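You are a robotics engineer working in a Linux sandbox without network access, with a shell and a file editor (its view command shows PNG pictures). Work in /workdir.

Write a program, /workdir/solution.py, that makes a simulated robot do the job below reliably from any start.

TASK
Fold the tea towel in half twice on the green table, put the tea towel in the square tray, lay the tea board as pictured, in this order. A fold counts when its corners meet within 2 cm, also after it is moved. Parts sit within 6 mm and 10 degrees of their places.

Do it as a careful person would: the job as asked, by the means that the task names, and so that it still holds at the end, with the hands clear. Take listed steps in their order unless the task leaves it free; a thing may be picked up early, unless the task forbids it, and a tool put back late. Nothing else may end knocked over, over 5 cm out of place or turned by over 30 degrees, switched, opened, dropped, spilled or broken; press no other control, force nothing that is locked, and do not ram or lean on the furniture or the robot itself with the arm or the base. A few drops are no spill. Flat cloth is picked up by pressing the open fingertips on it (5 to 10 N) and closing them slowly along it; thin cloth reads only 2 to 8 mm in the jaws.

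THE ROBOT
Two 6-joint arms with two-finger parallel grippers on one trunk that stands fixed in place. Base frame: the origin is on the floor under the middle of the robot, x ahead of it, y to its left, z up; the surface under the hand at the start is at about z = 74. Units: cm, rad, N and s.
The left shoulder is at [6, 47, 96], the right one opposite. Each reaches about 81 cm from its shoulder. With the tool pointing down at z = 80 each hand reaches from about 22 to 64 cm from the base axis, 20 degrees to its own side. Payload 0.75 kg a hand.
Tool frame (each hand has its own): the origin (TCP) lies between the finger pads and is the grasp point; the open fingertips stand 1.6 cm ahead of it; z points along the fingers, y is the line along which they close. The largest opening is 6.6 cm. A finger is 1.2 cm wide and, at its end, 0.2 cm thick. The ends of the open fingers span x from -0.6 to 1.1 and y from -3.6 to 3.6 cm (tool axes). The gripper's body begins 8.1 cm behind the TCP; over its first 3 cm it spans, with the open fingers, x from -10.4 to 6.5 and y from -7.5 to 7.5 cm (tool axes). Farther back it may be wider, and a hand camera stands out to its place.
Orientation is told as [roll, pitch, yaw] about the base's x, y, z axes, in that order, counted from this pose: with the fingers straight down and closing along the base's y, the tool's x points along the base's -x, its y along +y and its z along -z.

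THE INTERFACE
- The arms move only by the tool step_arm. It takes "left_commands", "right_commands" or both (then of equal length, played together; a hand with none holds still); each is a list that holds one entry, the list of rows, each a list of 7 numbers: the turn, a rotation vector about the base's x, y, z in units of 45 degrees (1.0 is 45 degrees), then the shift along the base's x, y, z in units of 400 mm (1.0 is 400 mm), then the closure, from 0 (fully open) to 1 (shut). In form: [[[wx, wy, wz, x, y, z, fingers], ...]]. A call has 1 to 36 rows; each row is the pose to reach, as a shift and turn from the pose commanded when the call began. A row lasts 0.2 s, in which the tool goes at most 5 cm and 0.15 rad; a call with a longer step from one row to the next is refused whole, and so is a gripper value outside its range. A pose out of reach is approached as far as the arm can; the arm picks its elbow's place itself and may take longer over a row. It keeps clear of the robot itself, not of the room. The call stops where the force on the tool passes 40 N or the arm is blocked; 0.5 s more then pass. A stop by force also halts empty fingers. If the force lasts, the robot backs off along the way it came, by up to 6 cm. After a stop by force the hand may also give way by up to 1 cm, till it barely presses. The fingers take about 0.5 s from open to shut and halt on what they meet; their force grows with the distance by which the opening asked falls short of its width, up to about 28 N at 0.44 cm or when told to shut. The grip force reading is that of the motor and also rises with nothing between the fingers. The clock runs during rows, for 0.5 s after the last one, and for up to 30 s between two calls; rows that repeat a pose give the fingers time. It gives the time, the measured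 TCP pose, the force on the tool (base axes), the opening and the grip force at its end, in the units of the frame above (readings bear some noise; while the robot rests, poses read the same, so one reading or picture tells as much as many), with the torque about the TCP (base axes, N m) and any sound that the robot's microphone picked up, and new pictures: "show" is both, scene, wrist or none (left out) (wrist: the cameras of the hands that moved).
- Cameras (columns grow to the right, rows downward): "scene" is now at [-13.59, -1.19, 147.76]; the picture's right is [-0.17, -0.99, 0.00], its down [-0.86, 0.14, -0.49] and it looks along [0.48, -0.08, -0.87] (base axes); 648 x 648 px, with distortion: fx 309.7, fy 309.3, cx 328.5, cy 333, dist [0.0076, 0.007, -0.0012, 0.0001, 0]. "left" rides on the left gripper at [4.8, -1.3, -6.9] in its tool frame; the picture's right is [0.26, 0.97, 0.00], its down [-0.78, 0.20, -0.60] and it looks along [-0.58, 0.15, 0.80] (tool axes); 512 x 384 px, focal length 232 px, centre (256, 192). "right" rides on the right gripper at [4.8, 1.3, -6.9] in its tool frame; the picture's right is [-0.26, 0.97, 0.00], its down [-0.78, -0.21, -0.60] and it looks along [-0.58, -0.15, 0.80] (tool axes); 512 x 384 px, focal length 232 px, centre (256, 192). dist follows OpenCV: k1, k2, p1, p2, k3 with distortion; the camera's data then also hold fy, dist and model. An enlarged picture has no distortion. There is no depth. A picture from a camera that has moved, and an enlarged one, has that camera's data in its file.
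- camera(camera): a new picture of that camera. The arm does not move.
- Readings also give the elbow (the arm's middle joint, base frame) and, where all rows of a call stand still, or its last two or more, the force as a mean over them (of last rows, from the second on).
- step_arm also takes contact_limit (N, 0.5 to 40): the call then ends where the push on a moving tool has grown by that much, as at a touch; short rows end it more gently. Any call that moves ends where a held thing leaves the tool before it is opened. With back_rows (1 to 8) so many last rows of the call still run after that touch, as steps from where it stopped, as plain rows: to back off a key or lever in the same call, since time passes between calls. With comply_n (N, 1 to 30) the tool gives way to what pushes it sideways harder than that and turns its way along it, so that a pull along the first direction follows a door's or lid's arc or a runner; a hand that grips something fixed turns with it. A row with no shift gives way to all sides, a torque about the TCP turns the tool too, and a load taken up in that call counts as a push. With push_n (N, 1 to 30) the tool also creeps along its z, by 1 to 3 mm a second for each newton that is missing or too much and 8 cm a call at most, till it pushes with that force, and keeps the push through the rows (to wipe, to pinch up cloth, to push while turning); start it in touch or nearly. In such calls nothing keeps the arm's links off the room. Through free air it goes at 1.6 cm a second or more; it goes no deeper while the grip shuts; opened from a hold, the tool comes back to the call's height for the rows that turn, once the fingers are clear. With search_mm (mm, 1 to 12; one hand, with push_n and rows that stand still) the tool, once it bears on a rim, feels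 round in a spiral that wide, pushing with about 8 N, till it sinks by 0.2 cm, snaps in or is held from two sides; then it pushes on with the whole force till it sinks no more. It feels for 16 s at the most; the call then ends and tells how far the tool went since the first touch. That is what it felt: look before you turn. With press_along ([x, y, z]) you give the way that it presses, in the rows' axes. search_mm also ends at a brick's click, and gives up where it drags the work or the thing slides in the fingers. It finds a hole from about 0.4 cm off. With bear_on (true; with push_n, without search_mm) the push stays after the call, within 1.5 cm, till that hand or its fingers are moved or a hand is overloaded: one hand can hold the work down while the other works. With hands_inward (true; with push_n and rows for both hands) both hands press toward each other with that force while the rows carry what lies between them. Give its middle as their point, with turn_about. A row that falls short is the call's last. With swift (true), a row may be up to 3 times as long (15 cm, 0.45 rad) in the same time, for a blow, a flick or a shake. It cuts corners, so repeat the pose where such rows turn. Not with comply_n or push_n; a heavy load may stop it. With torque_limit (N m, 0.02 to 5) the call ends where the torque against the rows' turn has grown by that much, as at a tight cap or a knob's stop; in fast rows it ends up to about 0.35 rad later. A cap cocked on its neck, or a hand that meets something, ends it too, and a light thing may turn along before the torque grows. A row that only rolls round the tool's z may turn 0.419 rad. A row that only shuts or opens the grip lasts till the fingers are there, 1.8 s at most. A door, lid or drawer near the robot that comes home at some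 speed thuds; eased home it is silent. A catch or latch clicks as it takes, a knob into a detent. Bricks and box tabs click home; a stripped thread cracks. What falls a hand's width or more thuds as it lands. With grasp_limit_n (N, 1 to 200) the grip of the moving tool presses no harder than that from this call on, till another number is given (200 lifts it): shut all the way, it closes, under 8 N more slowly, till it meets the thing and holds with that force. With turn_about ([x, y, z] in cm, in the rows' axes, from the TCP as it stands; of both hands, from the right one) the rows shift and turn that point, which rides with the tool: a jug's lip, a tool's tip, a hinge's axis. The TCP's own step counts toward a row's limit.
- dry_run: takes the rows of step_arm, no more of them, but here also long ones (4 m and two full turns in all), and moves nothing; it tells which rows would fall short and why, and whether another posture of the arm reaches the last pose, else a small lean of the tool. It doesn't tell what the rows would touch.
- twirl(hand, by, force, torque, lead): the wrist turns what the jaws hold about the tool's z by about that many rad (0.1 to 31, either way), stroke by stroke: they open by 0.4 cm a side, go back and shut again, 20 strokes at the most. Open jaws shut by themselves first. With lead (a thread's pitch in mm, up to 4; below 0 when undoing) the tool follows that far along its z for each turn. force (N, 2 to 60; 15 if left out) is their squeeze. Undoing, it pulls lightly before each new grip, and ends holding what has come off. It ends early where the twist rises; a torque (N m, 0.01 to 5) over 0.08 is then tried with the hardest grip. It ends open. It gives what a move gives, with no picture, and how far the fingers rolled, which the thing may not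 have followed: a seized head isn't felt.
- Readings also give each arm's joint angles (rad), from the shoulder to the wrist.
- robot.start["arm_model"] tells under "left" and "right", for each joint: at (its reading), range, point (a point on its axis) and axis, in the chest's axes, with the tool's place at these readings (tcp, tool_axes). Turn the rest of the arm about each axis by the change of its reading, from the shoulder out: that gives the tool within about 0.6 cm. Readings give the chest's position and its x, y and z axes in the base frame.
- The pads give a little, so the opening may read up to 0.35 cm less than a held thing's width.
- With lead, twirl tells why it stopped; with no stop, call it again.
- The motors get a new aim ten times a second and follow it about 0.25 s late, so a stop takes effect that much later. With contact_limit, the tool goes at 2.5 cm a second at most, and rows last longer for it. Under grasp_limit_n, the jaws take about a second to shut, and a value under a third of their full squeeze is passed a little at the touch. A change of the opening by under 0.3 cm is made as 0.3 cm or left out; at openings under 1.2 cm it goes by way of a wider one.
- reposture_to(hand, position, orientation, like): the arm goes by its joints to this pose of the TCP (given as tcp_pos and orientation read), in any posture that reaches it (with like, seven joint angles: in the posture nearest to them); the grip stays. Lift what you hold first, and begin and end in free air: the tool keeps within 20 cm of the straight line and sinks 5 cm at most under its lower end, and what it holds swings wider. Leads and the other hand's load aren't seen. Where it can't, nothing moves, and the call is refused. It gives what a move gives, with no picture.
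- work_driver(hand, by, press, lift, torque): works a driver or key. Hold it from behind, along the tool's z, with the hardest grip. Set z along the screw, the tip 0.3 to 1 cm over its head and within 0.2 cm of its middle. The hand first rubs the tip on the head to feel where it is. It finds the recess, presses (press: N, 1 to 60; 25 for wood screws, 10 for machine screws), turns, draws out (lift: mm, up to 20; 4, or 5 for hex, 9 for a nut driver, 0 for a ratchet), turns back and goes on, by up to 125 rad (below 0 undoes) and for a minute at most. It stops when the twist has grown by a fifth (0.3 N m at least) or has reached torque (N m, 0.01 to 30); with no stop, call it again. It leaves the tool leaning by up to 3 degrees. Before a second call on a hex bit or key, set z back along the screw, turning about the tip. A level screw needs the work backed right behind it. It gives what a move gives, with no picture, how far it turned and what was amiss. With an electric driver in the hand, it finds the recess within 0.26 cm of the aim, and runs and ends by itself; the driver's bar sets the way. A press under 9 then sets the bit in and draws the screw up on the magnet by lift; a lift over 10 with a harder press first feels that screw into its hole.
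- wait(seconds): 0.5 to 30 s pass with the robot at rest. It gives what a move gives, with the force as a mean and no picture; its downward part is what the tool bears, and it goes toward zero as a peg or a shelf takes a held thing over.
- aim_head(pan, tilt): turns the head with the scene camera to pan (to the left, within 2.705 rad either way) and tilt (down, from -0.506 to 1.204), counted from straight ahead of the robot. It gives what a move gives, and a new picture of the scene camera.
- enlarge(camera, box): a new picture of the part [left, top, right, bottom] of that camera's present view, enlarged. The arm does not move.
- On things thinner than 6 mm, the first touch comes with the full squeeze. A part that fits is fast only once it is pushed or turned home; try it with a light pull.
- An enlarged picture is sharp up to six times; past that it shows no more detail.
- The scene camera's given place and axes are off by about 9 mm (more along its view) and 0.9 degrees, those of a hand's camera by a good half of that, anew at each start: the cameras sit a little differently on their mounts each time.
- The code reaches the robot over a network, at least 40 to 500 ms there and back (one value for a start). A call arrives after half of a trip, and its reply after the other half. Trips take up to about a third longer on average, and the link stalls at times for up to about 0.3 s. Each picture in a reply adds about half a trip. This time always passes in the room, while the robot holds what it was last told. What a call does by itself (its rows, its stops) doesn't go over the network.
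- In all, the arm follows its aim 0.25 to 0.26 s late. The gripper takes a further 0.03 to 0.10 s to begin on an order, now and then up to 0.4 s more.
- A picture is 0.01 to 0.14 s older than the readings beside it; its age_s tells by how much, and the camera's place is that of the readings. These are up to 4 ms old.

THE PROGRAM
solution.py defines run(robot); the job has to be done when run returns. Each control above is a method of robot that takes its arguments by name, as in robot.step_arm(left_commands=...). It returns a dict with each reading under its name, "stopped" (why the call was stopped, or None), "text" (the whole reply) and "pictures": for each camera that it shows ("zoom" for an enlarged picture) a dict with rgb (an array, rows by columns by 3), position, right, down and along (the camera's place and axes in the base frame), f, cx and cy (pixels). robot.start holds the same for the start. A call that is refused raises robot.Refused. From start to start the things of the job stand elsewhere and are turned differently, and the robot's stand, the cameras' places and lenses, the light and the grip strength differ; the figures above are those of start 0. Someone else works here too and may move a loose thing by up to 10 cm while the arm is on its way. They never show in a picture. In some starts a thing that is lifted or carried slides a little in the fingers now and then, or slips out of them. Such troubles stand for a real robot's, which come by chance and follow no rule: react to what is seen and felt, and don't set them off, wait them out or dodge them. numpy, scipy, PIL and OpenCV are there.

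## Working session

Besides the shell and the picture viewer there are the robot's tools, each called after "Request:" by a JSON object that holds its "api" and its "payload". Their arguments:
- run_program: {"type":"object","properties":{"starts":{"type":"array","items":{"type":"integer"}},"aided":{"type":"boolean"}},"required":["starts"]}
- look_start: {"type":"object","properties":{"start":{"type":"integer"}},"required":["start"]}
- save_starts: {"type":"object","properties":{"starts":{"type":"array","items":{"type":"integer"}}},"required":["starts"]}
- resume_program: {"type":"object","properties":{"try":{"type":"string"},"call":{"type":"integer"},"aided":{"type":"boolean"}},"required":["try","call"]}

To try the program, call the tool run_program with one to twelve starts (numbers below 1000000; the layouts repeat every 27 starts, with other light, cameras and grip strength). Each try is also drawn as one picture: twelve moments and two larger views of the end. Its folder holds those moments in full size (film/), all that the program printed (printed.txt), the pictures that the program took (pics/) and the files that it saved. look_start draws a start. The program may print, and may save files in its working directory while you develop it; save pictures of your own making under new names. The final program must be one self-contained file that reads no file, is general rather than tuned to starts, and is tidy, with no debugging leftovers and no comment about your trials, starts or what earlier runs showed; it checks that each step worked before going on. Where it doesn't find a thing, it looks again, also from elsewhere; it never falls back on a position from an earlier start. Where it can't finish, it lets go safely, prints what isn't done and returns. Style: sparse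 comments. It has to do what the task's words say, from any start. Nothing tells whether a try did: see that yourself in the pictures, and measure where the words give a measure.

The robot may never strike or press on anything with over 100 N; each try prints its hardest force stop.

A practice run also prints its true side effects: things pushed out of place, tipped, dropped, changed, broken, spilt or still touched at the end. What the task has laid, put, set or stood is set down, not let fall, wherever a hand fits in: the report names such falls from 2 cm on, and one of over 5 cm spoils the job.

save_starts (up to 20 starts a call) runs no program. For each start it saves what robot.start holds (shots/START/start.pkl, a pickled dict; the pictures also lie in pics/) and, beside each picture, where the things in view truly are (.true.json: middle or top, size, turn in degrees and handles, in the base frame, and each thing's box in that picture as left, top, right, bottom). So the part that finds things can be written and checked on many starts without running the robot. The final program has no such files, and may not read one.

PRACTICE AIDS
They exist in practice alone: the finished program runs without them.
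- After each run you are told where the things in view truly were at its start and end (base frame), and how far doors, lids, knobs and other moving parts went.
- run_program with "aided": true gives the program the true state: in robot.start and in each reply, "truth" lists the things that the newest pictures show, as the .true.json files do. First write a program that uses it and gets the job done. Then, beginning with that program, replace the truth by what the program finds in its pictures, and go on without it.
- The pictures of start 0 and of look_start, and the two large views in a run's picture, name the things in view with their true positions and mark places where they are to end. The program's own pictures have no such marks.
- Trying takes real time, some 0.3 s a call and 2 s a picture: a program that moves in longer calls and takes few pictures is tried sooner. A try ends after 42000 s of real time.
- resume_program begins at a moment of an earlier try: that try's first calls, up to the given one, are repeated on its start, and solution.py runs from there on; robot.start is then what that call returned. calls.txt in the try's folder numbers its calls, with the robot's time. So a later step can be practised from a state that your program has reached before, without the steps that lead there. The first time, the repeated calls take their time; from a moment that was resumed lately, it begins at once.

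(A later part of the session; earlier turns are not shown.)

```bash
cd /workdir && cat src/b_board.py src/c_things.py
```

```text
# ---------------------------------------------------------------- the tea board, also the calibration target

BOARD_SIZE = np.array([20.0, 30.0])
DECK = TABLE + 1.6
POT_RING = np.array([0.0, 8.8])
STAND_RINGS = np.array([[0.0, -3.0], [4.8, -10.0], [-4.8, -10.0]])


def board_marks():
    """Points and tangents along the board's four rings and four slots, in its own frame."""
    angles = np.linspace(0, 2 * np.pi, 48, endpoint=False)
    points, tangents = [], []
    for centre, radius in [(POT_RING, 3.138)] + [(ring, 3.235) for ring in STAND_RINGS]:
        points.append(at(centre + radius * heading(angles), DECK + 0.13))
        tangents.append(at(heading(angles + np.pi / 2), 0.0))
    for k in range(4):
        points.append(at(np.c_[np.linspace(-6.3, 6.3, 10), np.full(10, 1.4 + k)], DECK + 0.01))
        tangents.append(np.tile([1.0, 0.0, 0.0], (10, 1)))
    return np.vstack(points), np.vstack(tangents)


MARKS, MARK_TANGENTS = board_marks()
ON_RING = np.arange(len(MARKS)) < 4 * 48


def on_board(board, points):
    """From the frame of a thing at (x, y, yaw) to the base frame."""
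    points = np.asarray(points, float)
    n = points.shape[-1]
    return points @ rz(board[2])[:n, :n].T + at(board, 0.0)[:n]


def probe_marks(view, board, reach):
    """Find the dark line nearest to each mark: its pixel, its normal, and whether it shows."""
    rgb = view.rgb.astype(np.float32)
    green = cv2.GaussianBlur(rgb[..., 1], (0, 0), 0.6) + 4
    level = np.log(green)
    wood = ((rgb[..., 0] > 1.2 * rgb[..., 2]) & (rgb[..., 1] > 18) & (rgb[..., 1] > 0.53 * rgb[..., 0]))
    wood = wood.astype(np.float32)
    points = on_board(board, MARKS)
    pixels = view.project(points)
    normals = unit(view.project(on_board(board, MARKS + 0.01 * MARK_TANGENTS)) - pixels)[:, ::-1] * [1, -1]
    scale = view.pixels_per_cm(points)[:, None]
    steps, width = np.linspace(-reach, reach, 81) * scale, 0.3 * scale + 1

    def across(image, offsets):
        return sample(image, pixels[:, None] + offsets[..., None] * normals[:, None])

    ridge = (np.minimum(across(level, steps - width), across(level, steps + width))
             - sum(across(level, steps + k * width / 3) for k in (-1, 0, 1)) / 3)
    ridge *= np.minimum(across(wood, steps - width), across(wood, steps + width))
    found = np.take_along_axis(steps, ridge.argmax(1)[:, None], 1)
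    for _ in range(2):
        offsets = found + np.linspace(-1, 1, 21) * width
        profile = across(green, offsets) + 1e-3
        ground = profile[:, :1] + (profile[:, -1:] - profile[:, :1]) * np.linspace(0, 1, 21)
        dark = np.clip(0.9 - profile / ground, 1e-9, None)
        found = (dark * offsets).sum(1, keepdims=True) / dark.sum(1, keepdims=True)
    return pixels + found * normals, normals, (ridge.max(1) > 0.22) & view.inside(pixels, 4)


def ring_votes(view, grid):
    rgb = grid.rectify(view, view.rgb, DECK + 0.13).astype(np.float32) + 4
    rgb = cv2.GaussianBlur(rgb, (0, 0), 0.7)
    redness = np.log(rgb[..., 0] / rgb[..., 1]) - 0.5 * np.log(rgb[..., 1])
    size = int(1.1 / grid.step) | 1
    thin = cv2.morphologyEx(redness, cv2.MORPH_TOPHAT, np.ones((size, size), np.uint8))
    thin = np.minimum(thin, 0.6) * (rgb[..., 0] > 1.3 * rgb[..., 1])
    return grid.ring_mean(thin, 2.85, 3.5) - grid.ring_mean(thin, 1.0, 2.4)


def search_board(view, grid, yaws):
    """The (x, y, yaw) at which the four rings show best, and how well."""
    votes = ring_votes(view, grid)
    best, board = -1.0, None
    for yaw in yaws:
        shifts = on_board([0, 0, yaw], np.vstack([POT_RING, STAND_RINGS])) / grid.step
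        total = sum(cv2.warpAffine(votes, np.c_[np.eye(2), -shift[::-1]], grid.shape[::-1]) for shift in shifts)
        if total.max() > best:
            best, board = total.max(), np.append(grid.peak(total), yaw)
    return board, best


def fit_marks(moved, size):
    """Fit the parameters of moved(x) -> (view, board) to the marks; gives them and their covariance."""
    x = np.zeros(size)
    for reach in (1.0, 0.7, 0.5, 0.4, 0.3, 0.25):
        view, board = moved(x)
        pixels, normals, seen = probe_marks(view, board, reach)
        seen &= ON_RING | (reach < 0.45)
        if seen.sum() < 30:
            return None

        def misfit(x):
            camera, place = moved(x)
            return ((camera.project(on_board(place, MARKS[seen])) - pixels[seen]) * normals[seen]).sum(1)

        scale = np.median(view.pixels_per_cm(on_board(board, MARKS)))
        fit = least_squares(misfit, x, loss="soft_l1" if reach > 0.45 else "cauchy", f_scale=0.2 * reach * scale)
        x = fit.x
    if np.sum(np.abs(fit.fun) < 0.07 * scale) < 70:
        return None
    return x, np.linalg.inv(fit.jac.T @ fit.jac + 1e-6 * np.eye(size)) * (0.05 * scale) ** 2


def camera_on_board(view, board):
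    """Pose of a camera in the board's frame, from the marks alone, with its covariance."""
    centre, origin = at([0, 0], DECK), np.zeros(3)
    grid, yaws = Grid(board[:2] - 26, board[:2] + 26, 0.2), board[2] + np.radians(np.arange(-12, 13, 3))
    sight = unit(at(board, DECK) - view.position)
    across = unit(np.cross(sight, UP))
    tilts = [turn(nod * across + roll * sight) for nod in np.linspace(-0.14, 0.14, 9) for roll in (-0.07, 0, 0.07)]
    guesses = [view.placed(view.position, tilt @ view.axes) for tilt in tilts]
    found = [(guess, *search_board(guess, grid, yaws)) for guess in guesses]
    for guess, seen, _ in sorted(found, key=lambda entry: -entry[2])[:3]:
        position, axes = rz(-seen[2]) @ (guess.position - at(seen, 0.0)), rz(-seen[2]) @ guess.axes

        def moved(x):
            return view.placed(centre + turn(x[:3]) @ (position - centre) + x[3:], turn(x[:3]) @ axes), origin

        fit = fit_marks(moved, 6)
        if fit is not None:
            camera = moved(fit[0])[0]
            lever = np.eye(6)
            lever[3:, :3] = np.cross(np.eye(3), camera.position - centre).T
            return camera.position, camera.axes, lever @ fit[1] @ lever.T
    return None


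def adjust(rig, sightings, board):
    """Solve for the errors of both arms and all cameras, and for the board's place."""
    spread = np.r_[ARM_SPREAD, ARM_SPREAD, [0.015] * 3, [1.0] * 3, 5.0, 5.0, 0.3]
    usual = np.r_[ARM_USUAL, ARM_USUAL, np.zeros(9)]
    part = {"left": slice(0, 18), "right": slice(18, 36), "scene": slice(36, 42)}
    jitter = np.diag([0.001] * 3 + [0.03] * 3) ** 2
    weights = [np.linalg.cholesky(np.linalg.inv(cov + jitter)).T for _, _, (_, _, cov) in sightings]

    def misfit(x):
        place, out = board + x[42:], [(x - usual) / spread]
        for (camera, view, (position, axes, _)), weight in zip(sightings, weights):
            p, a = rig.true_camera(camera, view, x[part[camera]])
            back = rz(-place[2])
            out.append(weight @ np.r_[turn_vector(back @ a @ axes.T), back @ (p - at(place, 0.0)) - position])
        return np.concatenate(out)

    fit = least_squares(misfit, usual, x_scale=spread)
    rig.errors = {hand: fit.x[part[hand]] for hand in HANDS}
    rig.head_errors = fit.x[part["scene"]]
    return board + fit.x[42:], norm(fit.fun[45:].reshape(-1, 6))


def facing(position, target, off_axis, spin):
    """Tool axes that show the hand camera a target at an angle from the fingers."""
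    sight = unit(target - position - 7 * UP)
    return turn(sight * spin) @ rz(angle_of(sight)) @ ry(off_axis - np.arccos(-sight[2])) @ FINGERS_DOWN


# Per view: x, y (for the right hand from the board), z, the angle off the fingers, the roll about the line of sight.
CALIBRATION_VIEWS = [
    {"left": (30, 8, 100, 0.25, -0.6), "right": (6, 2, 100, 0.2, -1.0)},
    {"left": (50, 35, 99, 0.4, -1.1), "right": (-19, 6, 96, 0.6, -1.1)},
    {"left": (26, 39, 105, 0.4, 0.5), "right": (-19, 12, 93, 0.2, -0.3)},
    {"left": (51, 6, 102, 0.5, 0.9), "right": (-11, -11, 93, 0.2, 0.7)},
    {"left": (28, 6, 100, 0.6, 1.2), "right": (4, -13, 99, 0.2, 0.8)},
]


def calibrate(rig, panorama):
    """Look at the board with all cameras from several postures; gives the board's place."""
    board, _ = search_board(panorama, Grid(*WORK_AREA, 0.2), np.radians(np.arange(0, 360, 3)))
    sighting = camera_on_board(panorama, board)
    if sighting is None:
        raise Trouble("the tea board is not in sight")
    sightings = [("scene", panorama, sighting)]
    for views in CALIBRATION_VIEWS:
        goals = {}
        for hand, (x, y, z, off_axis, spin) in views.items():
            position = at(np.array([x, y]) + (board[:2] if hand == "right" else 0), z)
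            goals[hand] = [(position, facing(position, at(board, DECK), off_axis, spin), JAW)]
        rig.move(goals)
        for hand in HANDS:
            known = any(camera == hand for camera, _, _ in sightings)
            view = rig.raw_look(hand, on_board(board, MARKS), 4 if known else 12)
            sighting = camera_on_board(rig.calibrated(hand, view), board)
            if sighting is not None:
                sightings.append((hand, view, sighting))
        board, misfits = adjust(rig, sightings, board)
    while misfits.max() > 8 and len(sightings) > 9:
        sightings.pop(1 + int(np.argmax(misfits[1:])))
        board, misfits = adjust(rig, sightings, board)
    if misfits.max() > 8 or any(sum(camera == hand for camera, _, _ in sightings) < 4 for hand in HANDS):
        raise Trouble("the views of the tea board do not agree")
    return board


# ---------------------------------------------------------------- finding the tea things

@dataclass(frozen=True)
class Kind:
    name: str
    count: int
    outline: tuple  # as (radius, height)
    rims: tuple     # circular edges, as (radius, height)
    face: str       # the tone inside the first rim
    grip: float     # height at which the fingers hold it
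    depth: float    # how far the fingertips go past that
    width: float    # between the fingers there
    sink: float     # how deep it sits in its place

    @property
    def radius(self):
        return max(radius for radius, _ in self.outline)

    @property
    def height(self):
        return self.outline[-1][1]

    @property
    def span(self):
        return 6.6 if self is POT else self.radius

    @property
    def jaws(self):
        return min(JAW, self.width + 2.4)


STAND = Kind("cup stand", 3, ((2.85, 0), (2.85, 1.15)), ((2.85, 1.15), (1.83, 1.15)), "clay",
             grip=0.85, depth=0.4, width=5.7, sink=0.3)
CUP = Kind("cup", 3, ((1.55, 0), (2.45, 1.5), (2.7, 4.0)), ((2.7, 4.0), (2.42, 4.0)), "white",
           grip=3.6, depth=1.4, width=5.4, sink=0.4)
POT = Kind("pot", 1, ((2.5, 0), (3.25, 1.2), (3.4, 2.5), (3.15, 3.6), (2.35, 5.6)), ((2.05, 5.6),), "dark clay",
           grip=4.4, depth=0.3, width=5.9, sink=0.3)
INFUSER = Kind("infuser", 1, ((1.75, 0), (2.4, 3.55)), ((2.4, 3.55), (1.54, 3.55)), "steel",
               grip=3.45, depth=0.8, width=4.8, sink=3.35)
LID = Kind("lid", 1, ((1.4, 0), (2.5, 0.5), (2.5, 0.7), (0.7, 3.0)), ((2.5, 0.7),), "clay",
           grip=2.4, depth=0.65, width=1.4, sink=0.5)
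KINDS = (POT, CUP, INFUSER, STAND, LID)
# The centre lines of the pot's handle and spout, as (distance from the axis toward the handle, height, radius).
POT_LIMBS = (np.array([[3.0, 4.35, 0.4], [4.1, 4.55, 0.4], [5.1, 4.75, 0.4], [5.9, 4.3, 0.4], [6.15, 3.3, 0.4],
                       [5.9, 2.4, 0.4], [5.1, 1.95, 0.4], [3.4, 1.65, 0.4]]),
             np.array([[-3.4, 2.7, 0.8], [-4.6, 3.2, 0.65], [-5.2, 4.2, 0.45], [-5.55, 5.0, 0.35]]))
CIRCLE = heading(np.linspace(0, 2 * np.pi, 72, endpoint=False))


@dataclass(eq=False)
class Thing:
    kind: Kind
    foot: np.ndarray
    yaw: float = 0.0
    proof: float = 0.0


def fill_hull(mask, pixels, value=1):
    hull = cv2.convexHull(np.round(np.reshape(pixels, (-1, 2))).astype(np.int32))
    cv2.fillConvexPoly(mask, hull, value)
    return mask


def silhouette(view, thing):
    mask = np.zeros(view.rgb.shape[:2], np.uint8)
    fill_hull(mask, view.project(thing.foot + np.vstack([at(r * CIRCLE, z) for r, z in thing.kind.outline])))
    for limb in POT_LIMBS if thing.kind is POT else ():
        points = thing.foot + at(limb[:, :1] * heading(thing.yaw), limb[:, 1])
        discs = view.project(points)[:, None] + (limb[:, 2] * view.pixels_per_cm(points))[:, None, None] * CIRCLE
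        for k in range(len(limb) - 1):
            fill_hull(mask, discs[k:k + 2])
    return mask


def fit_rims(view, kind, guess, reach):
    """The foot near a guess at which a kind's rims show best, and the share of them that shows."""
    step, n = 0.04, int(reach / 0.04)
    half = n + int(kind.rims[0][0] / step) + 3
    grid = Grid(guess[:2] - half * step, guess[:2] + (half + 0.5) * step, step)
    pixel = 1 / step / view.pixels_per_cm(guess)
    blur = max(0.7, 0.6 * pixel)
    plane = cv2.GaussianBlur(grid.rectify(view, view.levels, guess[2] + kind.rims[0][1]), (0, 0), blur)
    dx, dy = (slope * np.float32(np.hypot(blur, 1.2 * pixel)) for slope in np.gradient(plane, axis=(0, 1)))
    xx, xy, yy = (dx * dx).sum(-1), (dx * dy).sum(-1), (dy * dy).sum(-1)
    votes = []
    for radius, _ in kind.rims:
        for c, s in CIRCLE.tolist():
            i, j = round(half - n + radius * c / step), round(half - n + radius * s / step)
            window = np.s_[i:i + 2 * n + 1, j:j + 2 * n + 1]
            across = np.abs(c * c * xx[window] + 2 * c * s * xy[window] + s * s * yy[window])
            edge = np.maximum(np.sqrt(across) - 2 * np.sqrt(np.abs(xx[window] + yy[window] - across)), 0)
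            votes.append(edge / (edge + 0.08))
    score = cv2.GaussianBlur(np.mean(votes, 0), (0, 0), 1.0)
    i, j = np.unravel_index(np.argmax(score), score.shape)
    return guess + [(i - n) * step, (j - n) * step, 0], np.mean(np.array(votes)[:, i, j] > 0.25)


def pot_yaw(view, foot):
    pixel, pad = view.project(foot + 3 * UP), 9 * view.pixels_per_cm(foot)
    (left, top), (right, bottom) = np.maximum(pixel - pad, 0).astype(int), (pixel + pad).astype(int)
    part = View(view.rgb[top:bottom, left:right], view.f, view.centre - [left, top], view.position, view.axes)
    red, light, blue = np.moveaxis(view.levels[top:bottom, left:right], -1, 0)
    worth = np.clip((red + blue - 2 * light - 0.22) / 0.15, -1, 1) * (red - light > 0.2) - (red - light < 0.1)

    def best(yaws):
        return max(yaws, key=lambda yaw: (worth * silhouette(part, Thing(POT, foot, yaw))).sum())

    return best(best(np.radians(np.arange(0, 360, 5))) + np.radians(np.arange(-4, 5)))


def find(view, kind, low, high, floor):
    """Things of a kind that stand at a height within a box, the best shown first."""
    grid = Grid(np.subtract(low, 4), np.add(high, 4), 0.2)
    edge, height = kind.rims[0]
    face = grid.rectify(view, view.tones[kind.face], floor + height)
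    match = grid.ring_mean(face, 0, edge - 0.25) - 0.65 * grid.ring_mean(face, edge + 0.3, edge + 1.0)
    match = cv2.GaussianBlur(match, (0, 0), 1.5) * np.all((grid.xy >= low) & (grid.xy <= high), -1)
    found = []
    for _ in range(15):
        if match.max() < 0.4:
            break
        guess = at(grid.peak(match), floor)
        match[norm(grid.xy - guess[:2]) < 3.0] = 0
        foot, proof = fit_rims(view, kind, guess, 0.8)
        if proof > 0.4:
            found.append(Thing(kind, foot, pot_yaw(view, foot) if kind is POT else 0.0, proof))
    return sorted(found, key=lambda thing: -thing.proof)
```

```bash
cd /workdir && cat src/d_scene.py src/e_porter.py
```

```text
# ---------------------------------------------------------------- what stands where

TRAY_SIZE = np.array([21.5, 21.5])
TRAY_FLOOR, TRAY_RIM, BOARD_RIM = TABLE + 0.5, TABLE + 3.0, TABLE + 2.2
SQUARE = np.array([[1.0, 1.0], [-1.0, 1.0], [-1.0, -1.0], [1.0, -1.0]]) / 2
MAP = Grid(*WORK_AREA, 0.4)


def within(place, size, xy):
    return np.all(np.abs((xy[..., :2] - place[:2]) @ rz(place[2])[:2, :2]) <= size / 2, -1)


def enclosing_box(points):
    """Place (x, y, yaw) and size of the least rectangle round some points, with its shorter side first."""
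    centre, size, degrees = cv2.minAreaRect(np.float32(points))
    return np.append(centre, np.radians(degrees + 90 * (size[0] > size[1]))), np.sort(size)


def wooden_box(view, size):
    grid = Grid(*WORK_AREA, 0.15)
    wood = grown(shrunk(grid.rectify(view, view.tones["wood"], TABLE + 1.3) > 0.5, 1), 1)
    labels, _ = ndimage.label(grown(wood, 3))
    for label in np.flatnonzero(np.bincount(labels[wood]) * grid.step ** 2 > 100):
        place, sides = enclosing_box(grid.outline(wood & (labels == label)))
        if np.all((sides > size - 1.5) & (sides < size + 3.5)):
            return place
    return None


def towel_patch(view, grid, others):
    """The cells that the towel covers: its checks, and the white between them."""
    cloth, blue, navy, lit = (grid.rectify(view, view.tones[tone] * ~others, TABLE + 0.3) > 0.5
                              for tone in ("cloth", "blue", "navy", "lit"))
    checked = np.min([grid.ring_mean(mask, 0, 4.5) for mask in (navy, blue & ~navy & lit, cloth & ~blue)], 0)
    if checked.max() < 0.07:
        return np.zeros(grid.shape, bool)
    speck = 0.25 / grid.step
    near = grid.distance_to(grown(shrunk(blue, speck), speck)) < 2.2
    labels, _ = ndimage.label(near & shrunk(grown(cloth, speck), speck))
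    totals = np.bincount(labels[checked > checked.max() / 2])
    return ndimage.binary_fill_holes(labels == 1 + np.argmax(totals[1:]))


class Scene:
    """The board, the tray, the tea things, the towel and whatever else is in the way, as last seen."""

    def __init__(self, rig, board, view):
        self.rig, self.board, self.tray = rig, board, None
        self.board_box = wooden_box(view, BOARD_SIZE)
        self.loose, self.laid = [], []
        self.study(view)

    def survey(self):
        self.rig.park()
        self.study(self.rig.calibrated("scene", self.rig.raw_panorama()))

    def study(self, view):
        self.view = view
        self.follow_board(wooden_box(view, BOARD_SIZE))
        tray = wooden_box(view, TRAY_SIZE)
        self.tray = self.tray if tray is None else tray
        if self.tray is None:
            raise Trouble("the tray is not in sight")
        self.loose = []
        known = self.spot(view, *WORK_AREA)
        self.towel = towel_patch(view, MAP, known)
        for place, size, top in ((self.board, BOARD_SIZE, BOARD_RIM), (self.tray, TRAY_SIZE, TRAY_RIM)):
            box = on_board(place, SQUARE * (size + 0.6))
            known |= fill_hull(np.zeros(known.shape, np.uint8), view.project(np.r_[at(box, TABLE), at(box, top)])) > 0
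        self.map_clutter(view, known)

    def follow_board(self, box):
        if box is None or self.board_box is None:
            return
        turned = wrap(2 * (box[2] - self.board_box[2])) / 2
        if norm(box[:2] - self.board_box[:2]) > 0.4 or abs(turned) > 0.03:
            motion = np.append(box[:2], turned)
            for thing in self.laid:
                thing.foot = on_board(motion, thing.foot - at(self.board_box, 0.0))
                thing.yaw += turned
            self.board = np.append(on_board(motion, self.board[:2] - self.board_box[:2]), self.board[2] + turned)
            self.board_box = box

    def missing(self, kind):
        return kind.count - sum(thing.kind is kind for thing in self.loose + self.laid)

    def spot(self, view, low, high):
        """Add the things that a view shows and that are not known yet; gives the pixels of all known ones."""
        known = np.zeros(view.rgb.shape[:2], bool)
        for thing in self.laid + self.loose:
            known |= silhouette(view, thing) > 0
        found = [thing for kind in KINDS if self.missing(kind) for thing in find(view, kind, low, high, TABLE)]
        for thing in found:
            thing.proof -= 0.15 * (thing.kind is LID)
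        for thing in sorted(found, key=lambda thing: -thing.proof):
            pixels = silhouette(view, thing) > 0
            if thing.proof > 0.6 and self.missing(thing.kind) and known[pixels].mean() < 0.5:
                rim = thing.kind.rims[0][1]
                raised = at(view.on_plane(view.project(thing.foot + rim * UP), DECK + rim), DECK)
                if within(self.board, BOARD_SIZE, raised):
                    thing.foot = raised
                self.loose.append(thing)
                known |= pixels
        return grown(known, 3)

    def map_clutter(self, view, known):
        """The table's extent, and the heights of unknown things as far as their silhouettes allow."""
        green = shrunk(MAP.rectify(view, view.tones["green"] * view.tones["lit"], TABLE) > 0.5, 2)
        labels, _ = ndimage.label(green)
        green &= np.bincount(labels[green], minlength=labels.max() + 1)[labels] > 300
        top = np.argwhere(grown(green, 2) | within(self.board, BOARD_SIZE, MAP.xy))[:, ::-1]
        self.ground = fill_hull(np.zeros(MAP.shape, np.uint8), top) > 0
        strange = np.float32(grown(shrunk((view.tones["green"] == 0) & ~known, 2), 2))
        column = shrunk(self.ground, 3) & (MAP.rectify(view, view.tones["seen"], TABLE) > 0.5)
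        rise = np.zeros(MAP.shape)
        for height in np.arange(0.3, 16):
            column &= MAP.rectify(view, 1 - strange, TABLE + height) < 0.5
            rise += column
        self.clutter = TABLE + np.where(grown(self.towel, 2), 0, np.where(rise > 15, 30, np.minimum(rise, 8)))

    def floor(self, xy):
        if within(self.board, BOARD_SIZE, xy):
            return DECK
        return TRAY_FLOOR if within(self.tray, TRAY_SIZE, xy) else TABLE

    def heights(self, without=(), towel=4.0):
        heights = np.maximum(self.clutter, TABLE + self.towel * np.minimum(0.5 + MAP.distance_to(~self.towel), towel))
        for place, size, rim, floor in ((self.board, BOARD_SIZE, BOARD_RIM, DECK),
                                        (self.tray, TRAY_SIZE, TRAY_RIM, TRAY_FLOOR)):
            level = np.where(within(place, size - 1.8, MAP.xy), floor, rim)
            heights = np.maximum(heights, level * within(place, size, MAP.xy))
        for thing in self.loose + self.laid:
            if thing not in without:
                heights = np.maximum(heights, np.maximum(body_heights(thing), limb_heights(thing)))
        return heights


def body_heights(thing):
    radii, heights = np.array(thing.kind.outline[::-1]).T
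    widest = np.argmax(radii) + 1
    distance = norm(MAP.xy - thing.foot[:2])
    return (thing.foot[2] + np.interp(distance, radii[:widest], heights[:widest])) * (distance < radii.max())


def limb_heights(thing):
    limbs = thing.kind is POT and within(np.append(thing.foot[:2], thing.yaw), np.array([13.0, 1.2]), MAP.xy)
    return (thing.foot[2] + 5.3) * limbs * np.ones(MAP.shape)


# ---------------------------------------------------------------- planning grasps and ways

LEANS = np.radians([0, 10, 20, 30, 38, 45, 50, 55, 60])
YAWS = np.radians(np.arange(0, 360, 5))


@cache
def gripper_points(opening):
    """Points on the gripper's hull in tool axes, each with how far it lies behind the fingertips."""
    points = [[x, side * (opening / 2 + y), TIP - back] for back in (0, 0.7, 1.4, 2.2, 3.5, 5, 6.5, 8) for side in (1, -1)
              for x in (-0.6 - 0.1 * back, 0, 0.6 + 0.22 * back) for y in (0, 0.3 + 0.33 * back)]
    points += [[x, y, -6.4] for x in (3.0, 6.5) for y in (-3.5, 0, 3.5)]
    points += [[x, y, z] for x in np.linspace(-10.4, 6.5, 7) for y in np.linspace(-7.5, 7.5, 6) for z in (-8.1, -12)]
    points += [[x, y, -19] for x in (-5, 0, 5) for y in (-4, 0, 4)]
    return np.array(points), np.minimum(TIP - np.array(points)[:, 2], 9)


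class Room:
    """Tells how far the gripper stays from a map of heights."""

    def __init__(self, heights):
        self.levels = TABLE + np.r_[np.arange(0, 10, 0.25), 20]
        self.gaps = np.stack([MAP.distance_to(heights > level + 0.01) for level in self.levels]) - MAP.step / 2

    def spare(self, position, axes, opening):
        points, back = gripper_points(opening)
        points = position + points @ axes.T
        level = np.searchsorted(self.levels, points[:, 2] + 0.05 - 0.1 * back) - 1
        gaps = self.gaps[(np.maximum(level, 0), *MAP.index(points))]
        return np.where((level < 0) & (back > 2), -1, gaps - 0.08 * back).min()


def grasp_pose(thing, lean, yaw):
    kind, axes = thing.kind, tool(yaw, lean, yaw)
    return thing.foot + (kind.grip + 0.3 * np.sin(lean)) * UP + (kind.depth - TIP) * axes[:, 2], axes


def grasp_costs(hand, thing, room):
    """What each grasp costs, by lean and by yaw from the thing's own; infinite if blocked or out of reach."""
    costs = np.full((len(LEANS), len(YAWS)), np.inf)
    distance = norm((thing.foot - SHOULDER[hand])[:2])
    off = np.abs(wrap(thing.yaw + YAWS - bearing(hand, thing.foot)))
    wanted = (np.arange(len(YAWS)) % 2 == 0) | (thing.kind is POT)
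    for row, lean in enumerate(LEANS):
        near_enough = np.hypot(distance - 22 * np.sin(lean) * np.cos(off), 20 * np.sin(lean) * np.sin(off)) < 60
        for column in np.flatnonzero(wanted & near_enough & (off < (1.5 if row else 2.7))):
            position, axes = grasp_pose(thing, lean, thing.yaw + YAWS[column])
            spare = room.spare(position, axes, thing.kind.jaws)
            effort = strain(hand, position, axes) if spare > 0.1 else 1
            if effort < 1:
                costs[row, column] = 1.5 * effort ** 2 + 3 * max(0, 1 - spare) + 0.15 * off[column]
    return costs + LEANS[:, None] * (2.5 if thing.kind is STAND else 1.5)


@cache
def pot_grasp_costs():
    """What the grasps of the pot's neck cost for coming near its handle or spout."""
    limbs = np.vstack([np.linspace(limb[:-1], limb[1:], 4).reshape(-1, 3) for limb in POT_LIMBS])
    costs = np.zeros((len(LEANS), len(YAWS)))
    for row, column in np.ndindex(costs.shape):
        position, axes = grasp_pose(Thing(POT, np.zeros(3)), LEANS[row], YAWS[column])
        x, y, z = (position + np.vstack([gripper_points(w)[0] for w in (JAW, POT.width)]) @ axes.T).T[..., None]
        spare = np.min(np.hypot(np.hypot(x - limbs[:, 0], y), np.maximum(z - limbs[:, 1], 0)) - limbs[:, 2])
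        costs[row, column] = 3 * max(0, 1.3 - spare) if spare > 0.3 else np.inf
    return costs


@dataclass
class Plan:
    cost: float
    hand: str
    lean: float
    taking: float   # the hand's yaw from the thing's own, where it is taken and where it is set down
    setting: float


def best_plan(kind, taking, setting):
    """Join the grasp costs of both hands at two places. The pot keeps its yaw in the hand."""
    plans = []
    for hand in HANDS:
        if kind is POT:
            total = taking[hand] + setting[hand] + pot_grasp_costs()
            row, first = np.unravel_index(np.argmin(total), total.shape)
            last = first
        else:
            total = taking[hand].min(1) + setting[hand].min(1)
            row = np.argmin(total)
            first, last = np.argmin(taking[hand][row]), np.argmin(setting[hand][row])
        plans.append(Plan(total.min(), hand, LEANS[row], YAWS[first], YAWS[last]))
    return min(plans, key=lambda plan: plan.cost)


def shortest_way(cost, start, end):
    """The cheapest way over the map, smoothed, in steps of about 1 cm."""
    cost = cost[::2, ::2]
    node = np.arange(cost.size).reshape(cost.shape)
    pairs = [(node[:-1], node[1:]), (node[:, :-1], node[:, 1:]), (node[:-1, :-1], node[1:, 1:]),
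             (node[:-1, 1:], node[1:, :-1])]
    a, b = (np.concatenate([pair[k].ravel() for pair in pairs]) for k in (0, 1))
    xy = MAP.xy[::2, ::2].reshape(-1, 2)
    graph = coo_matrix((norm(xy[a] - xy[b]) * (cost.flat[a] + cost.flat[b]), (a, b)), shape=(cost.size,) * 2)
    first, last = (np.argmin(norm(xy - point[:2])) for point in (start, end))
    onward = dijkstra(graph, directed=False, indices=last, return_predecessors=True)[1]
    nodes = [first]
    while nodes[-1] != last:
        nodes.append(onward[nodes[-1]])
    way = np.vstack([start[:2], xy[nodes][1:-1], end[:2]])
    straight = np.linspace(way[0], way[-1], len(way))
    way[1:-1] = (straight + ndimage.gaussian_filter1d(way - straight, 1.5, axis=0))[1:-1]
    return way


def carry_route(scene, thing, place, plan):
    """Waypoints that keep a held thing low, round what stands in the way where that is possible."""
    hand, kind = plan.hand, thing.kind
    heights = scene.heights([thing], towel=6.5).astype(np.float32)
    radius = norm(MAP.xy - SHOULDER[hand][:2])
    ends = [norm((end.foot - SHOULDER[hand])[:2]) for end in (thing, place)]
    awkward = np.maximum(radius - max(*ends, 55), 0) + np.maximum(min(*ends, 27 + 20 * np.sin(plan.lean)) - radius, 0)
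    rise = cv2.dilate(heights, disc((kind.span + 2.4) / MAP.step)) - TABLE
    way = shortest_way(1 + 0.3 * rise ** 2 + 5 * awkward + 10 * ~shrunk(scene.ground, 6), thing.foot, place.foot)
    offs = [wrap(end.yaw + yaw - bearing(hand, end.foot)) for end, yaw in ((thing, plan.taking), (place, plan.setting))]
    count = int(max(len(way) / 3.2, abs(offs[1] - offs[0]) / 0.1)) + 2
    way = np.stack([np.interp(np.linspace(0, len(way) - 1, count), np.arange(len(way)), v) for v in way.T], 1)
    padded = cv2.dilate(heights, disc(1.2 / MAP.step))
    body = np.vstack([at(radius * CIRCLE[::4], 0.0) for radius in np.arange(0.1, kind.radius + 0.2, 0.7)])
    poses, needs = [], []
    for xy, off in zip(way, np.linspace(*offs, count)):
        yaw = bearing(hand, xy) + off
        position, axes = grasp_pose(Thing(kind, at(xy, 0.0)), plan.lean, yaw)
        points = [at(xy, 0.0) + body, position + gripper_points(kind.width)[0] @ axes.T]
        for limb in POT_LIMBS if kind is POT else ():
            points.append(at(xy + limb[:, :1] * heading(yaw - plan.taking), limb[:, 1] - 0.8))
        points = np.vstack(points)
        poses.append((position, axes))
        needs.append(np.max(padded[MAP.index(points)] - points[:, 2]) + 1.7)
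    needs = ndimage.maximum_filter1d(needs, 3)
    needs = np.max([need - 2.5 * np.abs(np.arange(count) - k) for k, need in enumerate(needs)], 0)
    return [(position + need * UP, axes, None) for (position, axes), need in zip(poses, needs)]
```

```bash
cd /workdir && cat src/f_hands.py exp/dev.py exp/lib0.py exp/e1.py L.py fake.py t.py plans.py
```

```text
# ---------------------------------------------------------------- moving the tea things

CRUISE = TABLE + 13.5
LOOK_HEIGHT = 6.5


def other(hand):
    return HANDS[1 - HANDS.index(hand)]


class Porter:
    """Picks up the tea things and sets them down."""

    def __init__(self, rig, scene):
        self.rig, self.scene = rig, scene

    def options(self, thing, place, room=None):
        """Grasp costs for a thing as if it stood at a place."""
        under = [laid for laid in self.scene.laid if norm((laid.foot - place.foot)[:2]) < 1.5]
        room = room or Room(self.scene.heights([thing, *under]))
        return {hand: grasp_costs(hand, place, room) for hand in HANDS}

    def free_spots(self, thing, cost, count):
        """The best places for a thing on the bare table, by a map of costs."""
        span = thing.kind.span
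        gap = MAP.distance_to(self.scene.heights([thing]) > TABLE) - span
        cost = cost + 4 * np.maximum(2.6 - gap, 0) ** 2
        cost[(gap < 1.4) | (MAP.distance_to(~self.scene.ground) < thing.kind.radius + 2.8)] = np.inf
        for _ in range(count):
            if cost.min() == np.inf:
                return
            xy = MAP.peak(-cost)
            yield Thing(thing.kind, at(xy, TABLE), thing.yaw), cost.min()
            cost[norm(MAP.xy - xy) < 3.5] = np.inf

    def stepping_stone(self, thing, place, taking, setting):
        """The best way to a place by a stop on the table: its cost, that stop and the plan to get there."""
        room, best = Room(self.scene.heights([thing])), (np.inf, None, None)
        takers = [hand for hand in HANDS if np.isfinite(taking[hand]).any()]
        if not takers:
            return best
        far = [np.min([norm(MAP.xy - SHOULDER[hand][:2]) for hand in hands], 0) for hands in (takers, ["right"])]
        cost = sum(np.abs(np.clip(reach, 40, 54) - reach) for reach in far) + 0.05 * norm(MAP.xy - thing.foot[:2])
        for spot, _ in self.free_spots(thing, cost, 10):
            there = self.options(thing, spot, room)
            for steps in range(0, len(YAWS), 3) if thing.kind is POT else [0]:
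                turned = {hand: np.roll(costs, -steps, 1) for hand, costs in there.items()}
                first, second = best_plan(thing.kind, taking, turned), best_plan(thing.kind, turned, setting)
                if first.cost + second.cost < best[0]:
                    best = first.cost + second.cost, Thing(thing.kind, spot.foot, spot.yaw + YAWS[steps]), first
        return best

    def next_leg(self, thing, place):
        """Where a thing goes next on its way to a place, and by which plan."""
        taking, setting = self.options(thing, thing), self.options(thing, place)
        direct = best_plan(thing.kind, taking, setting)
        if direct.cost > 3.5:
            cost, stop, plan = self.stepping_stone(thing, place, taking, setting)
            if cost + 1.5 < direct.cost:
                return stop, plan
        return (place, direct) if direct.cost < np.inf else (None, None)

    def fly(self, hand, position, axes, opening):
        """Bring an empty hand to a pose from above, with the other hand out of the way."""
        rig = self.rig
        if norm(rig.position(other(hand)) - PARK[other(hand)]) > 5:
            rig.park([other(hand)])
        here, top = rig.position(hand), max(CRUISE, position[2] + 1.5)
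        way = [(at(here, top), None, None)] if here[2] < top - 1 else []
        rig.move({hand: way + [(at(position, top), axes, opening), (position, None, None)]})

    def observe(self, hand, thing, reach=3.0):
        """A thing as the hand's camera sees it near where it should be, or None."""
        kind, foot = thing.kind, thing.foot
        view = self.rig.look(hand, foot + kind.rims[0][1] * UP, kind.span + 1.5)
        found = find(view, kind, foot[:2] - reach, foot[:2] + reach, foot[2])
        return found[0] if found and found[0].proof > 0.6 else None

    def lower(self, hand, position, axes, entry, tolerance):
        """Come down in steps that wear off the joints' friction, lined up before the last stretch."""
        rig = self.rig
        for attempt in range(3):
            for gap in (1.6, 0.9, 0.5, 0.25):
                if rig.go(hand, position + (entry + gap) * UP, axes, rows=2, speed=2.0):
                    return False
                error = rig.position(hand) - position - (entry + gap) * UP
                lined_up = norm(error[:2]) < tolerance * (1 + attempt / 2 + (gap < 0.3) / 2)
                if lined_up and gap < 1 and abs(error[2]) < 0.3:
                    break
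            if lined_up:
                break
            rig.go(hand, position + (entry + 2.8) * UP, axes)
        else:
            return False
        for height in (entry / 2, 0.0) if entry > 2 else (0.0,):
            if rig.go(hand, position + height * UP, axes, rows=2, speed=0.8):
                return False
        if rig.position(hand)[2] > position[2] + 0.15:
            rig.go(hand, position, axes)
        return abs(rig.position(hand)[2] - position[2]) < 0.4

    def let_go(self, hand, kind):
        rig = self.rig
        position = rig.position(hand)
        rig.move({hand: [(None, None, min(JAW, kind.width + 1.2))] * 2
                  + [(position + 2 * UP, None, None), (position + LOOK_HEIGHT * UP, None, kind.jaws)]}, rows=2)

    def holds(self, hand, kind):
        return -0.75 < self.rig.opening(hand) - kind.width < 0.45

    def take(self, thing, plan):
        rig, hand, kind = self.rig, plan.hand, thing.kind
        yaw = thing.yaw + plan.taking
        position, axes = grasp_pose(thing, plan.lean, yaw)
        self.fly(hand, position + LOOK_HEIGHT * UP, axes, kind.jaws)
        seen = self.observe(hand, thing)
        if seen is None or norm(seen.foot - thing.foot) > 1.0:
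            return False
        thing.foot = seen.foot
        position, axes = grasp_pose(thing, plan.lean, yaw)
        entry = 0.4 if kind is POT else kind.height - kind.grip + kind.depth
        if self.lower(hand, position, axes, entry, 0.2):
            rig.go(hand, opening=0.0, grasp_limit_n=20)
            if self.holds(hand, kind):
                return True
        self.let_go(hand, kind)
        return False

    def in_hand(self, hand, kind, foot):
        """Where a held thing's foot really is, given where it should be."""
        view = self.rig.look(hand, foot + kind.rims[0][1] * UP, kind.rims[0][0] + 1.0)
        seen, proof = fit_rims(view, kind, foot, 0.7)
        return seen if proof > 0.4 else foot

    def carry(self, thing, place, plan):
        """Take a thing to a place. Tells whether it was seen there in the end; the scene is kept up to date."""
        rig, hand, kind = self.rig, plan.hand, thing.kind
        if not self.take(thing, plan):
            return False
        position, axes = rig.pose(hand)
        offset = axes.T @ (thing.foot - position) * [1, 0, 1]
        seated = place.foot[2] > TABLE
        entry, drop = kind.sink * seated, 0.6 * (kind is INFUSER and seated)
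        route = carry_route(self.scene, thing, place, plan)
        goal, axes = grasp_pose(place, plan.lean, place.yaw + plan.setting)
        hover = goal + (entry + 2.6) * UP
        route += [(at(hover, max(hover[2] + 0.8, route[-1][0][2])), None, None), (hover, None, None)]
        done = not rig.move({hand: route[:1] + route}, speed=3.4) and self.holds(hand, kind)
        if done:
            if seated:
                position, held = rig.pose(hand)
                offset = held.T @ (self.in_hand(hand, kind, position + held @ offset) - position)
            goal = place.foot + drop * UP - axes @ offset
            done = self.lower(hand, goal, axes, entry - drop, 0.12 if seated else 0.6)
        self.let_go(hand, kind)
        seen = self.observe(hand, place) if done else None
        if seen is not None:
            thing.foot, thing.yaw = seen.foot, seen.yaw
        return seen is not None


import pickle, time, sys
np.set_printoptions(linewidth=200,suppress=True,precision=2)
_log=open('log.txt','w'); _t0=time.time()
def log(*a): print(*a,file=_log,flush=True)
class Spy:
    def __init__(s,robot): s._r=robot; s.start=robot.start; s.Refused=robot.Refused; s.n=0; s.truth={}; s.t=0; s._note(robot.start)
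    def _note(s,r):
        s.t=r.get('time_s',s.t)
        if r.get('truth'):
            s.things=r['truth']; s.truth.update({t['name']:t for t in r['truth']})
    def __getattr__(s,k):
        f=getattr(s._r,k)
        def g(**kw):
            r=f(**kw); s.n+=1; s._note(r)
            if r.get('stopped'): log('   [call',s.n,'stopped]',r['stopped'][:90])
            return r
        return g
def say(rig,h,tag=''):
    l=rig.reading; p,R=rig.pose(h)
    log(f'#{rig.robot.n} t={rig.robot.t} rt={time.time()-_t0:.0f}',tag,h,p,lean_and_yaw(h,p,R),'F',l[h+'_ft_force'],'open',l[h+'_opening'],l[h+'_grip_force'])
_adj=adjust
def adjust(rig,s,b):
    b,m=_adj(rig,s,b); log('adjust',b,[c[0][0] for c in s],m); return b,m
def dump_cal(rig,board,**kw):
    pickle.dump(dict(errors=rig.errors,head=rig.head_errors,board=board,mount=rig.mount,lens=rig.lens['scene'].__dict__,**kw),open('calib.pkl','wb'))
import numpy as np, time, json, pickle
from scipy.spatial.transform import Rotation as Rot
R0=np.diag([-1.,1,-1])
SH={'left':np.array([6,47,96.]),'right':np.array([6,-47,96.])}
def rv(v): return Rot.from_rotvec(v).as_matrix()
def tool(yaw,lean=0.,toward=0.):
    return rv(lean*np.array([np.sin(toward),-np.cos(toward),0]))@rv([0,0,yaw])@R0
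def bearing(h,p): return np.arctan2(p[1]-SH[h][1],p[0]-SH[h][0])
def need_lean(h,p,lim=58.):
    b=bearing(h,p)
    for l in np.arange(0,1.2,0.02):
        w=np.array(p)-20*tool(0,l,b)[:,2]
        if np.linalg.norm(w-SH[h])<lim: return l
    return 1.2
def proj(p, X):
    d=np.array(X)-p['position']
    return p['cx']+p['f']*d@p['right']/(d@p['along']), p['cy']+p['f']*d@p['down']/(d@p['along'])
class B:
    def __init__(s,robot):
        s.r=robot; s.last=robot.start; s.g={h:(0. if s.last[h+'_opening']>6 else 1. if s.last[h+'_opening']<1.2 else 1-s.last[h+'_opening']/6.6) for h in SH}; s.t0=time.time(); s.scene=robot.start['pictures'].get('scene')
    def p(s,h): return np.array(s.last[h+'_tcp_pos'])
    def R(s,h): return Rot.from_euler('xyz',s.last[h+'_orientation']).as_matrix()@R0
    def path(s,goals,speed=3.,turn=.12,n=None,**kw):
        # goals: hand -> list of (p,R,g)
        K=len(next(iter(goals.values())))
        cur={h:(s.p(h),s.R(h),s.g[h]) for h in goals}
        tr={h:[] for h in goals}
        for k in range(K):
            nx={h:tuple(c if g is None else (np.array(g,float) if i<2 else g) for i,(c,g) in enumerate(zip(cur[h],goals[h][k]))) for h in goals}
            w={h:Rot.from_matrix(nx[h][1]@cur[h][1].T).as_rotvec() for h in goals}
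            m=n or max(1,*[int(np.ceil(max(np.linalg.norm(nx[h][0]-cur[h][0])/speed,np.linalg.norm(w[h])/turn))) for h in goals])
            for h in goals:
                for i in range(1,m+1):
                    a=i/m
                    tr[h].append((cur[h][0]+a*(nx[h][0]-cur[h][0]),rv(a*w[h])@cur[h][1],cur[h][2]+a*(nx[h][2]-cur[h][2])))
            cur=nx
        base={h:(s.p(h),s.R(h)) for h in goals}
        N=len(next(iter(tr.values())))
        for a in range(0,N,36):
            args={}
            for h in goals:
                args[h+'_commands']=[[[*(Rot.from_matrix(R@base[h][1].T).as_rotvec()/(np.pi/4)).tolist(),*((p-base[h][0])/40).tolist(),float(np.clip(g,0,1))] for p,R,g in tr[h][a:a+36]]]
                base[h]=tr[h][min(a+36,N)-1][:2]; s.g[h]=tr[h][min(a+36,N)-1][2]
            s.last=s.r.step_arm(**args,**kw)
            if s.last['stopped']: print('STOP',s.last['stopped']); break
        return s.last
    def go(s,h,p=None,R=None,g=None,**kw): return s.path({h:[(p,R,g)]},**kw)
    def say(s,h,tag=''):
        l=s.last; print(tag,'t',l['time_s'],'rt %.0f'%(time.time()-s.t0),h,l[h+'_tcp_pos'],l[h+'_orientation'],'F',l[h+'_ft_force'],'open',l[h+'_opening'],l[h+'_grip_force'],flush=True)
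    def head(s,pan,tilt):
        s.last=s.r.aim_head(pan=pan,tilt=tilt); s.scene=s.last['pictures']['scene']; return s.last
    def zoom(s,X,h=65):
        if s.scene is None: s.scene=s.r.camera(camera='scene')['pictures']['scene']
        u,v=proj(s.scene,X); q=s.r.enlarge(camera='scene',box=[int(u-h),int(v-h),int(u+h),int(v+h)])
        for t in q.get('truth',[]):
            if t['name']=='tea towel': print('   towel',t['own_corners'],t['lies_open'],t['top_z'],{k:v for k,v in t.items() if k not in('own_corners','lies_open','top_z','corners','name','box')}); s.towel=t
        return q
    def pinch(s,h,xy,yaw,w=4.,lean=None,push=6,z=74.,nclose=8,hover=7):
        p=np.array([*xy,z+1.6])
        l=need_lean(h,p) if lean is None else lean
        R=tool(yaw,l,bearing(h,p))
        tip=np.array([*xy,z])
        s.go(h,tip-1.6*R[:,2]+[0,0,hover],R,1-w/6.6); s.go(h,tip-1.6*R[:,2]+[0,0,2.5],R)
        s.say(h,'hover')
        s.go(h,tip-1.6*R[:,2]+[0,0,-2],R,speed=.4,contact_limit=5); s.say(h,'touch')
        s.go(h,n=4,push_n=push,press_along=[0,0,-1]); s.say(h,'push')
        s.go(h,g=1,n=nclose,push_n=push,press_along=[0,0,-1]); s.say(h,'shut')
def run(robot):
    b=B(robot)
    b.path({'left':[([30,45,105],None,0)],'right':[([40,-40,100],None,0)]})
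    b.head(-0.1,0.85)
    b.zoom([51,-12,76])
    b.pinch('right',(59,-18.5),0.6)
    print(b.last['text'])
    b.zoom([59,-18,76],30)
    robot.camera(camera='right')
    p=b.p('right')
    b.go('right',p+[0,0,8]); b.say('right'); b.zoom([51,-12,80])
    robot.camera(camera='right')
    b.go('right',[52,-14,100]); b.say('right'); b.zoom([51,-12,85])
    b.go('right',[50,-14,118],tool(0.6,0.5,0.6)); b.say('right'); b.zoom([51,-12,95],90)
    b.last=robot.wait(seconds=3); b.say('right'); b.zoom([51,-12,95],90)
import glob,json,pickle,os
exec(''.join(open(f).read() for f in sorted(glob.glob('/workdir/src/*.py'))))
np.set_printoptions(linewidth=200,suppress=True,precision=2)
def load(f):
    p=json.load(open(f[:-4]+'.json')); p['rgb']=cv2.imread(f)[...,::-1].copy(); return View.of(p)
def save(f,rgb): cv2.imwrite(f,np.ascontiguousarray(rgb[...,::-1]))
def asview(d): return View(d['rgb'],d['f'],d['centre'],d['position'],d['axes'])
def rig_of(d):
    c=pickle.load(open(d+'/calib.pkl','rb')); r=Rig.__new__(Rig); r.errors=c['errors']; r.head_errors=c['head']; r.mount=c['mount']; r.green={k:load(d+f'/pics/000_{k}.png').table_colour() for k in ('scene','left','right')}; return r,c
from L import *
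from plans import things
import time
KN={'cup stand':STAND,'celadon cup':CUP,'small clay pot':POT,'steel infuser':INFUSER,'clay lid':LID}
def fake_scene(s):
    T=things(s); S=Scene.__new__(Scene); S.loose=[]; S.laid=[]; S.clutter=np.full(MAP.shape,TABLE)
    for t in T:
        n=t['name']; c=t.get('centre',t.get('top')); pl=np.array([c[0],c[1],np.radians(t.get('yaw',0))])
        if n in KN: S.loose.append(Thing(KN[n],at(c,TABLE),pl[2] if 'pot' in n else 0.))
        elif n=='basket': S.tray=pl
        elif 'tea board' in n: S.board=pl
        elif n=='green table': S.ground=within(pl,np.array(t['size'])+[0,2.5],MAP.xy); tab=c
        elif 'towel' in n:
            S.towel=fill_hull(np.zeros(MAP.shape,np.uint8),np.stack(MAP.index(np.array(t['corners']+t['own_corners'])),-1)[:,::-1])>0
    S.clutter[(MAP.xy[...,0]>tab[0]+14)&(MAP.xy[...,1]>tab[1]-44)&(MAP.xy[...,1]<tab[1]-2)]=TABLE+30
    S.clutter[(MAP.xy[...,1]>tab[1]+23)]=TABLE+2
    return S
def goals(b):
    G=[Thing(STAND,at(on_board(b,r),DECK)) for r in STAND_RINGS]; G.sort(key=lambda g:g.foot[1])
    G+=[Thing(CUP,g.foot+.8*UP) for g in G]; p=at(on_board(b,POT_RING),DECK)
    return G+[Thing(POT,p,b[2]),Thing(INFUSER,p+2.25*UP),Thing(LID,p+5.3*UP)]
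if __name__=='__main__':
  for s in range(27):
    t0=time.time(); S=fake_scene(s); S.towel[:]=False; P=Porter(None,S); out=[]
    for g in goals(S.board):
        c=[t for t in S.loose if t.kind is g.kind]
        if not c: out.append('MISSING'); continue
        t=min(c,key=lambda t:norm(t.foot-g.foot)); o=''
        for k in range(4):
            stop,pl=P.next_leg(t,g)
            if stop is None: o+='FAIL'; break
            r=carry_route(S,t,stop,pl); o+=f'{pl.hand[0]}{np.degrees(pl.lean):.0f}({pl.cost:.1f},h{max(x[0][2] for x in r)-grasp_pose(Thing(t.kind,at([0,0],TABLE)),pl.lean,0)[0][2]:.0f},s{max(strain(pl.hand,*x[:2]) for x in r):.1f})'; t.foot,t.yaw=stop.foot,stop.yaw
            if stop is g: break
        S.loose.remove(t); S.laid.append(t); out.append(g.kind.name[-3:]+':'+o)
    print(s,' '.join(out),round(time.time()-t0),flush=True)
from fake import *
for s,k in ((4,6),(6,6),(0,7),(24,8)):
    S=fake_scene(s); S.towel[:]=False; P=Porter(None,S); G=goals(S.board); g=G[k]
    t=[t for t in S.loose if t.kind is g.kind][0]; S.laid=G[:k]; S.loose=[x for x in S.loose if x.kind in KINDS[:0] or x is t or (x.kind in (LID,INFUSER) and k<7)]
    stop,pl=P.next_leg(t,g); print(s,t.foot,stop.foot,pl)
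    for p,a,_ in carry_route(S,t,stop,pl): print('  ',p,inverse(pl.hand,p,a),round(strain(pl.hand,p,a),1))
from L import *
def things(s): return json.load(open(sorted(glob.glob(f'/workdir/shots/{s}/pics/*scene.true.json'))[0]))['things']
def draw(T,tag):
    S=3.0; W,H=int(130*S),int(80*S); im=np.full((H,W,3),255,np.uint8)
    px=lambda p:(int((58-p[1])*S),int((94-p[0])*S))
    def rect(c,size,yaw,col,th=1):
        P=on_board([c[0],c[1],np.radians(yaw)],np.array([[1,1],[1,-1],[-1,-1],[-1,1]])*np.array(size[:2])/2)
        cv2.polylines(im,[np.array([px(p) for p in P])],True,col,th)
    for t in T:
        n=t['name']
        if n=='green table': rect(t['top'],t['size'],t['yaw'],(0,160,0))
        elif n=='basket': rect(t['top'],t['size'],t['yaw'],(200,120,0),2)
        elif 'board' in n: rect(t['centre'],t['size'],t['yaw'],(140,90,0),2)
        elif 'towel' in n:
            cv2.polylines(im,[np.array([px(p) for p in t['own_corners']])],True,(0,0,255),1)
        elif 'pot' in n: rect(t['centre'],t['size'],t['yaw'],(200,60,30),2)
        else: cv2.circle(im,px(t['centre']),int(t['size'][0]/2*S),{'cup stand':(130,0,0),'celadon cup':(0,200,120),'steel infuser':(90,90,90),'clay lid':(255,110,60)}.get(n,(0,0,0)),-1)
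    for h in HANDS:
        for r in (60,71): cv2.circle(im,px(SHOULDER[h]),int(r*S),(200,200,200),1)
    cv2.putText(im,tag,(4,16),0,.6,(0,0,0),2); cv2.rectangle(im,(0,0),(W-1,H-1),(0,0,0))
    return im
if __name__=='__main__':
    ims=[draw(things(s),str(s)) for s in range(27)]+[np.zeros((240,390,3),np.uint8)]
    save('pics/a.png',np.vstack([np.hstack(ims[i:i+4]) for i in range(0,28,4)]))
```

View /workdir/start0/pics/000_scene.png

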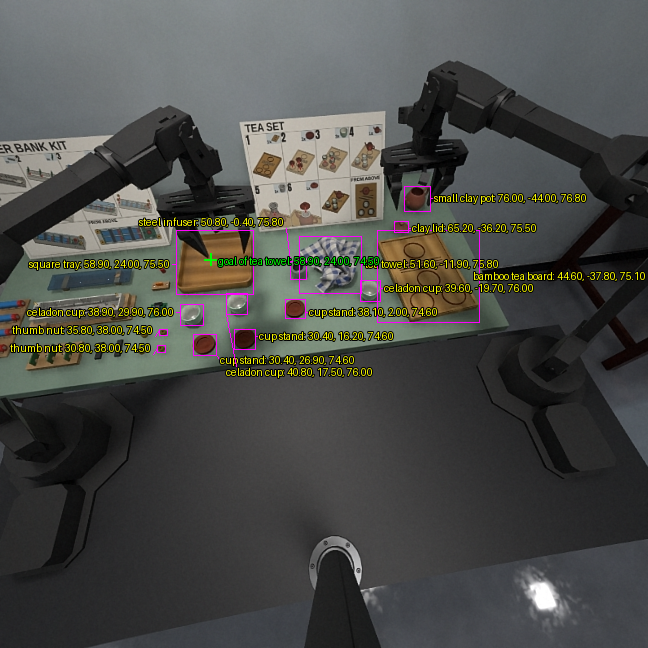

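```bash
cd /workdir && python3 plans.py && nproc && free -g
```

```text
2
               total        used        free      shared  buff/cache   available
Mem:               3           0           3           0           0           3
Swap:              0           0           0
```

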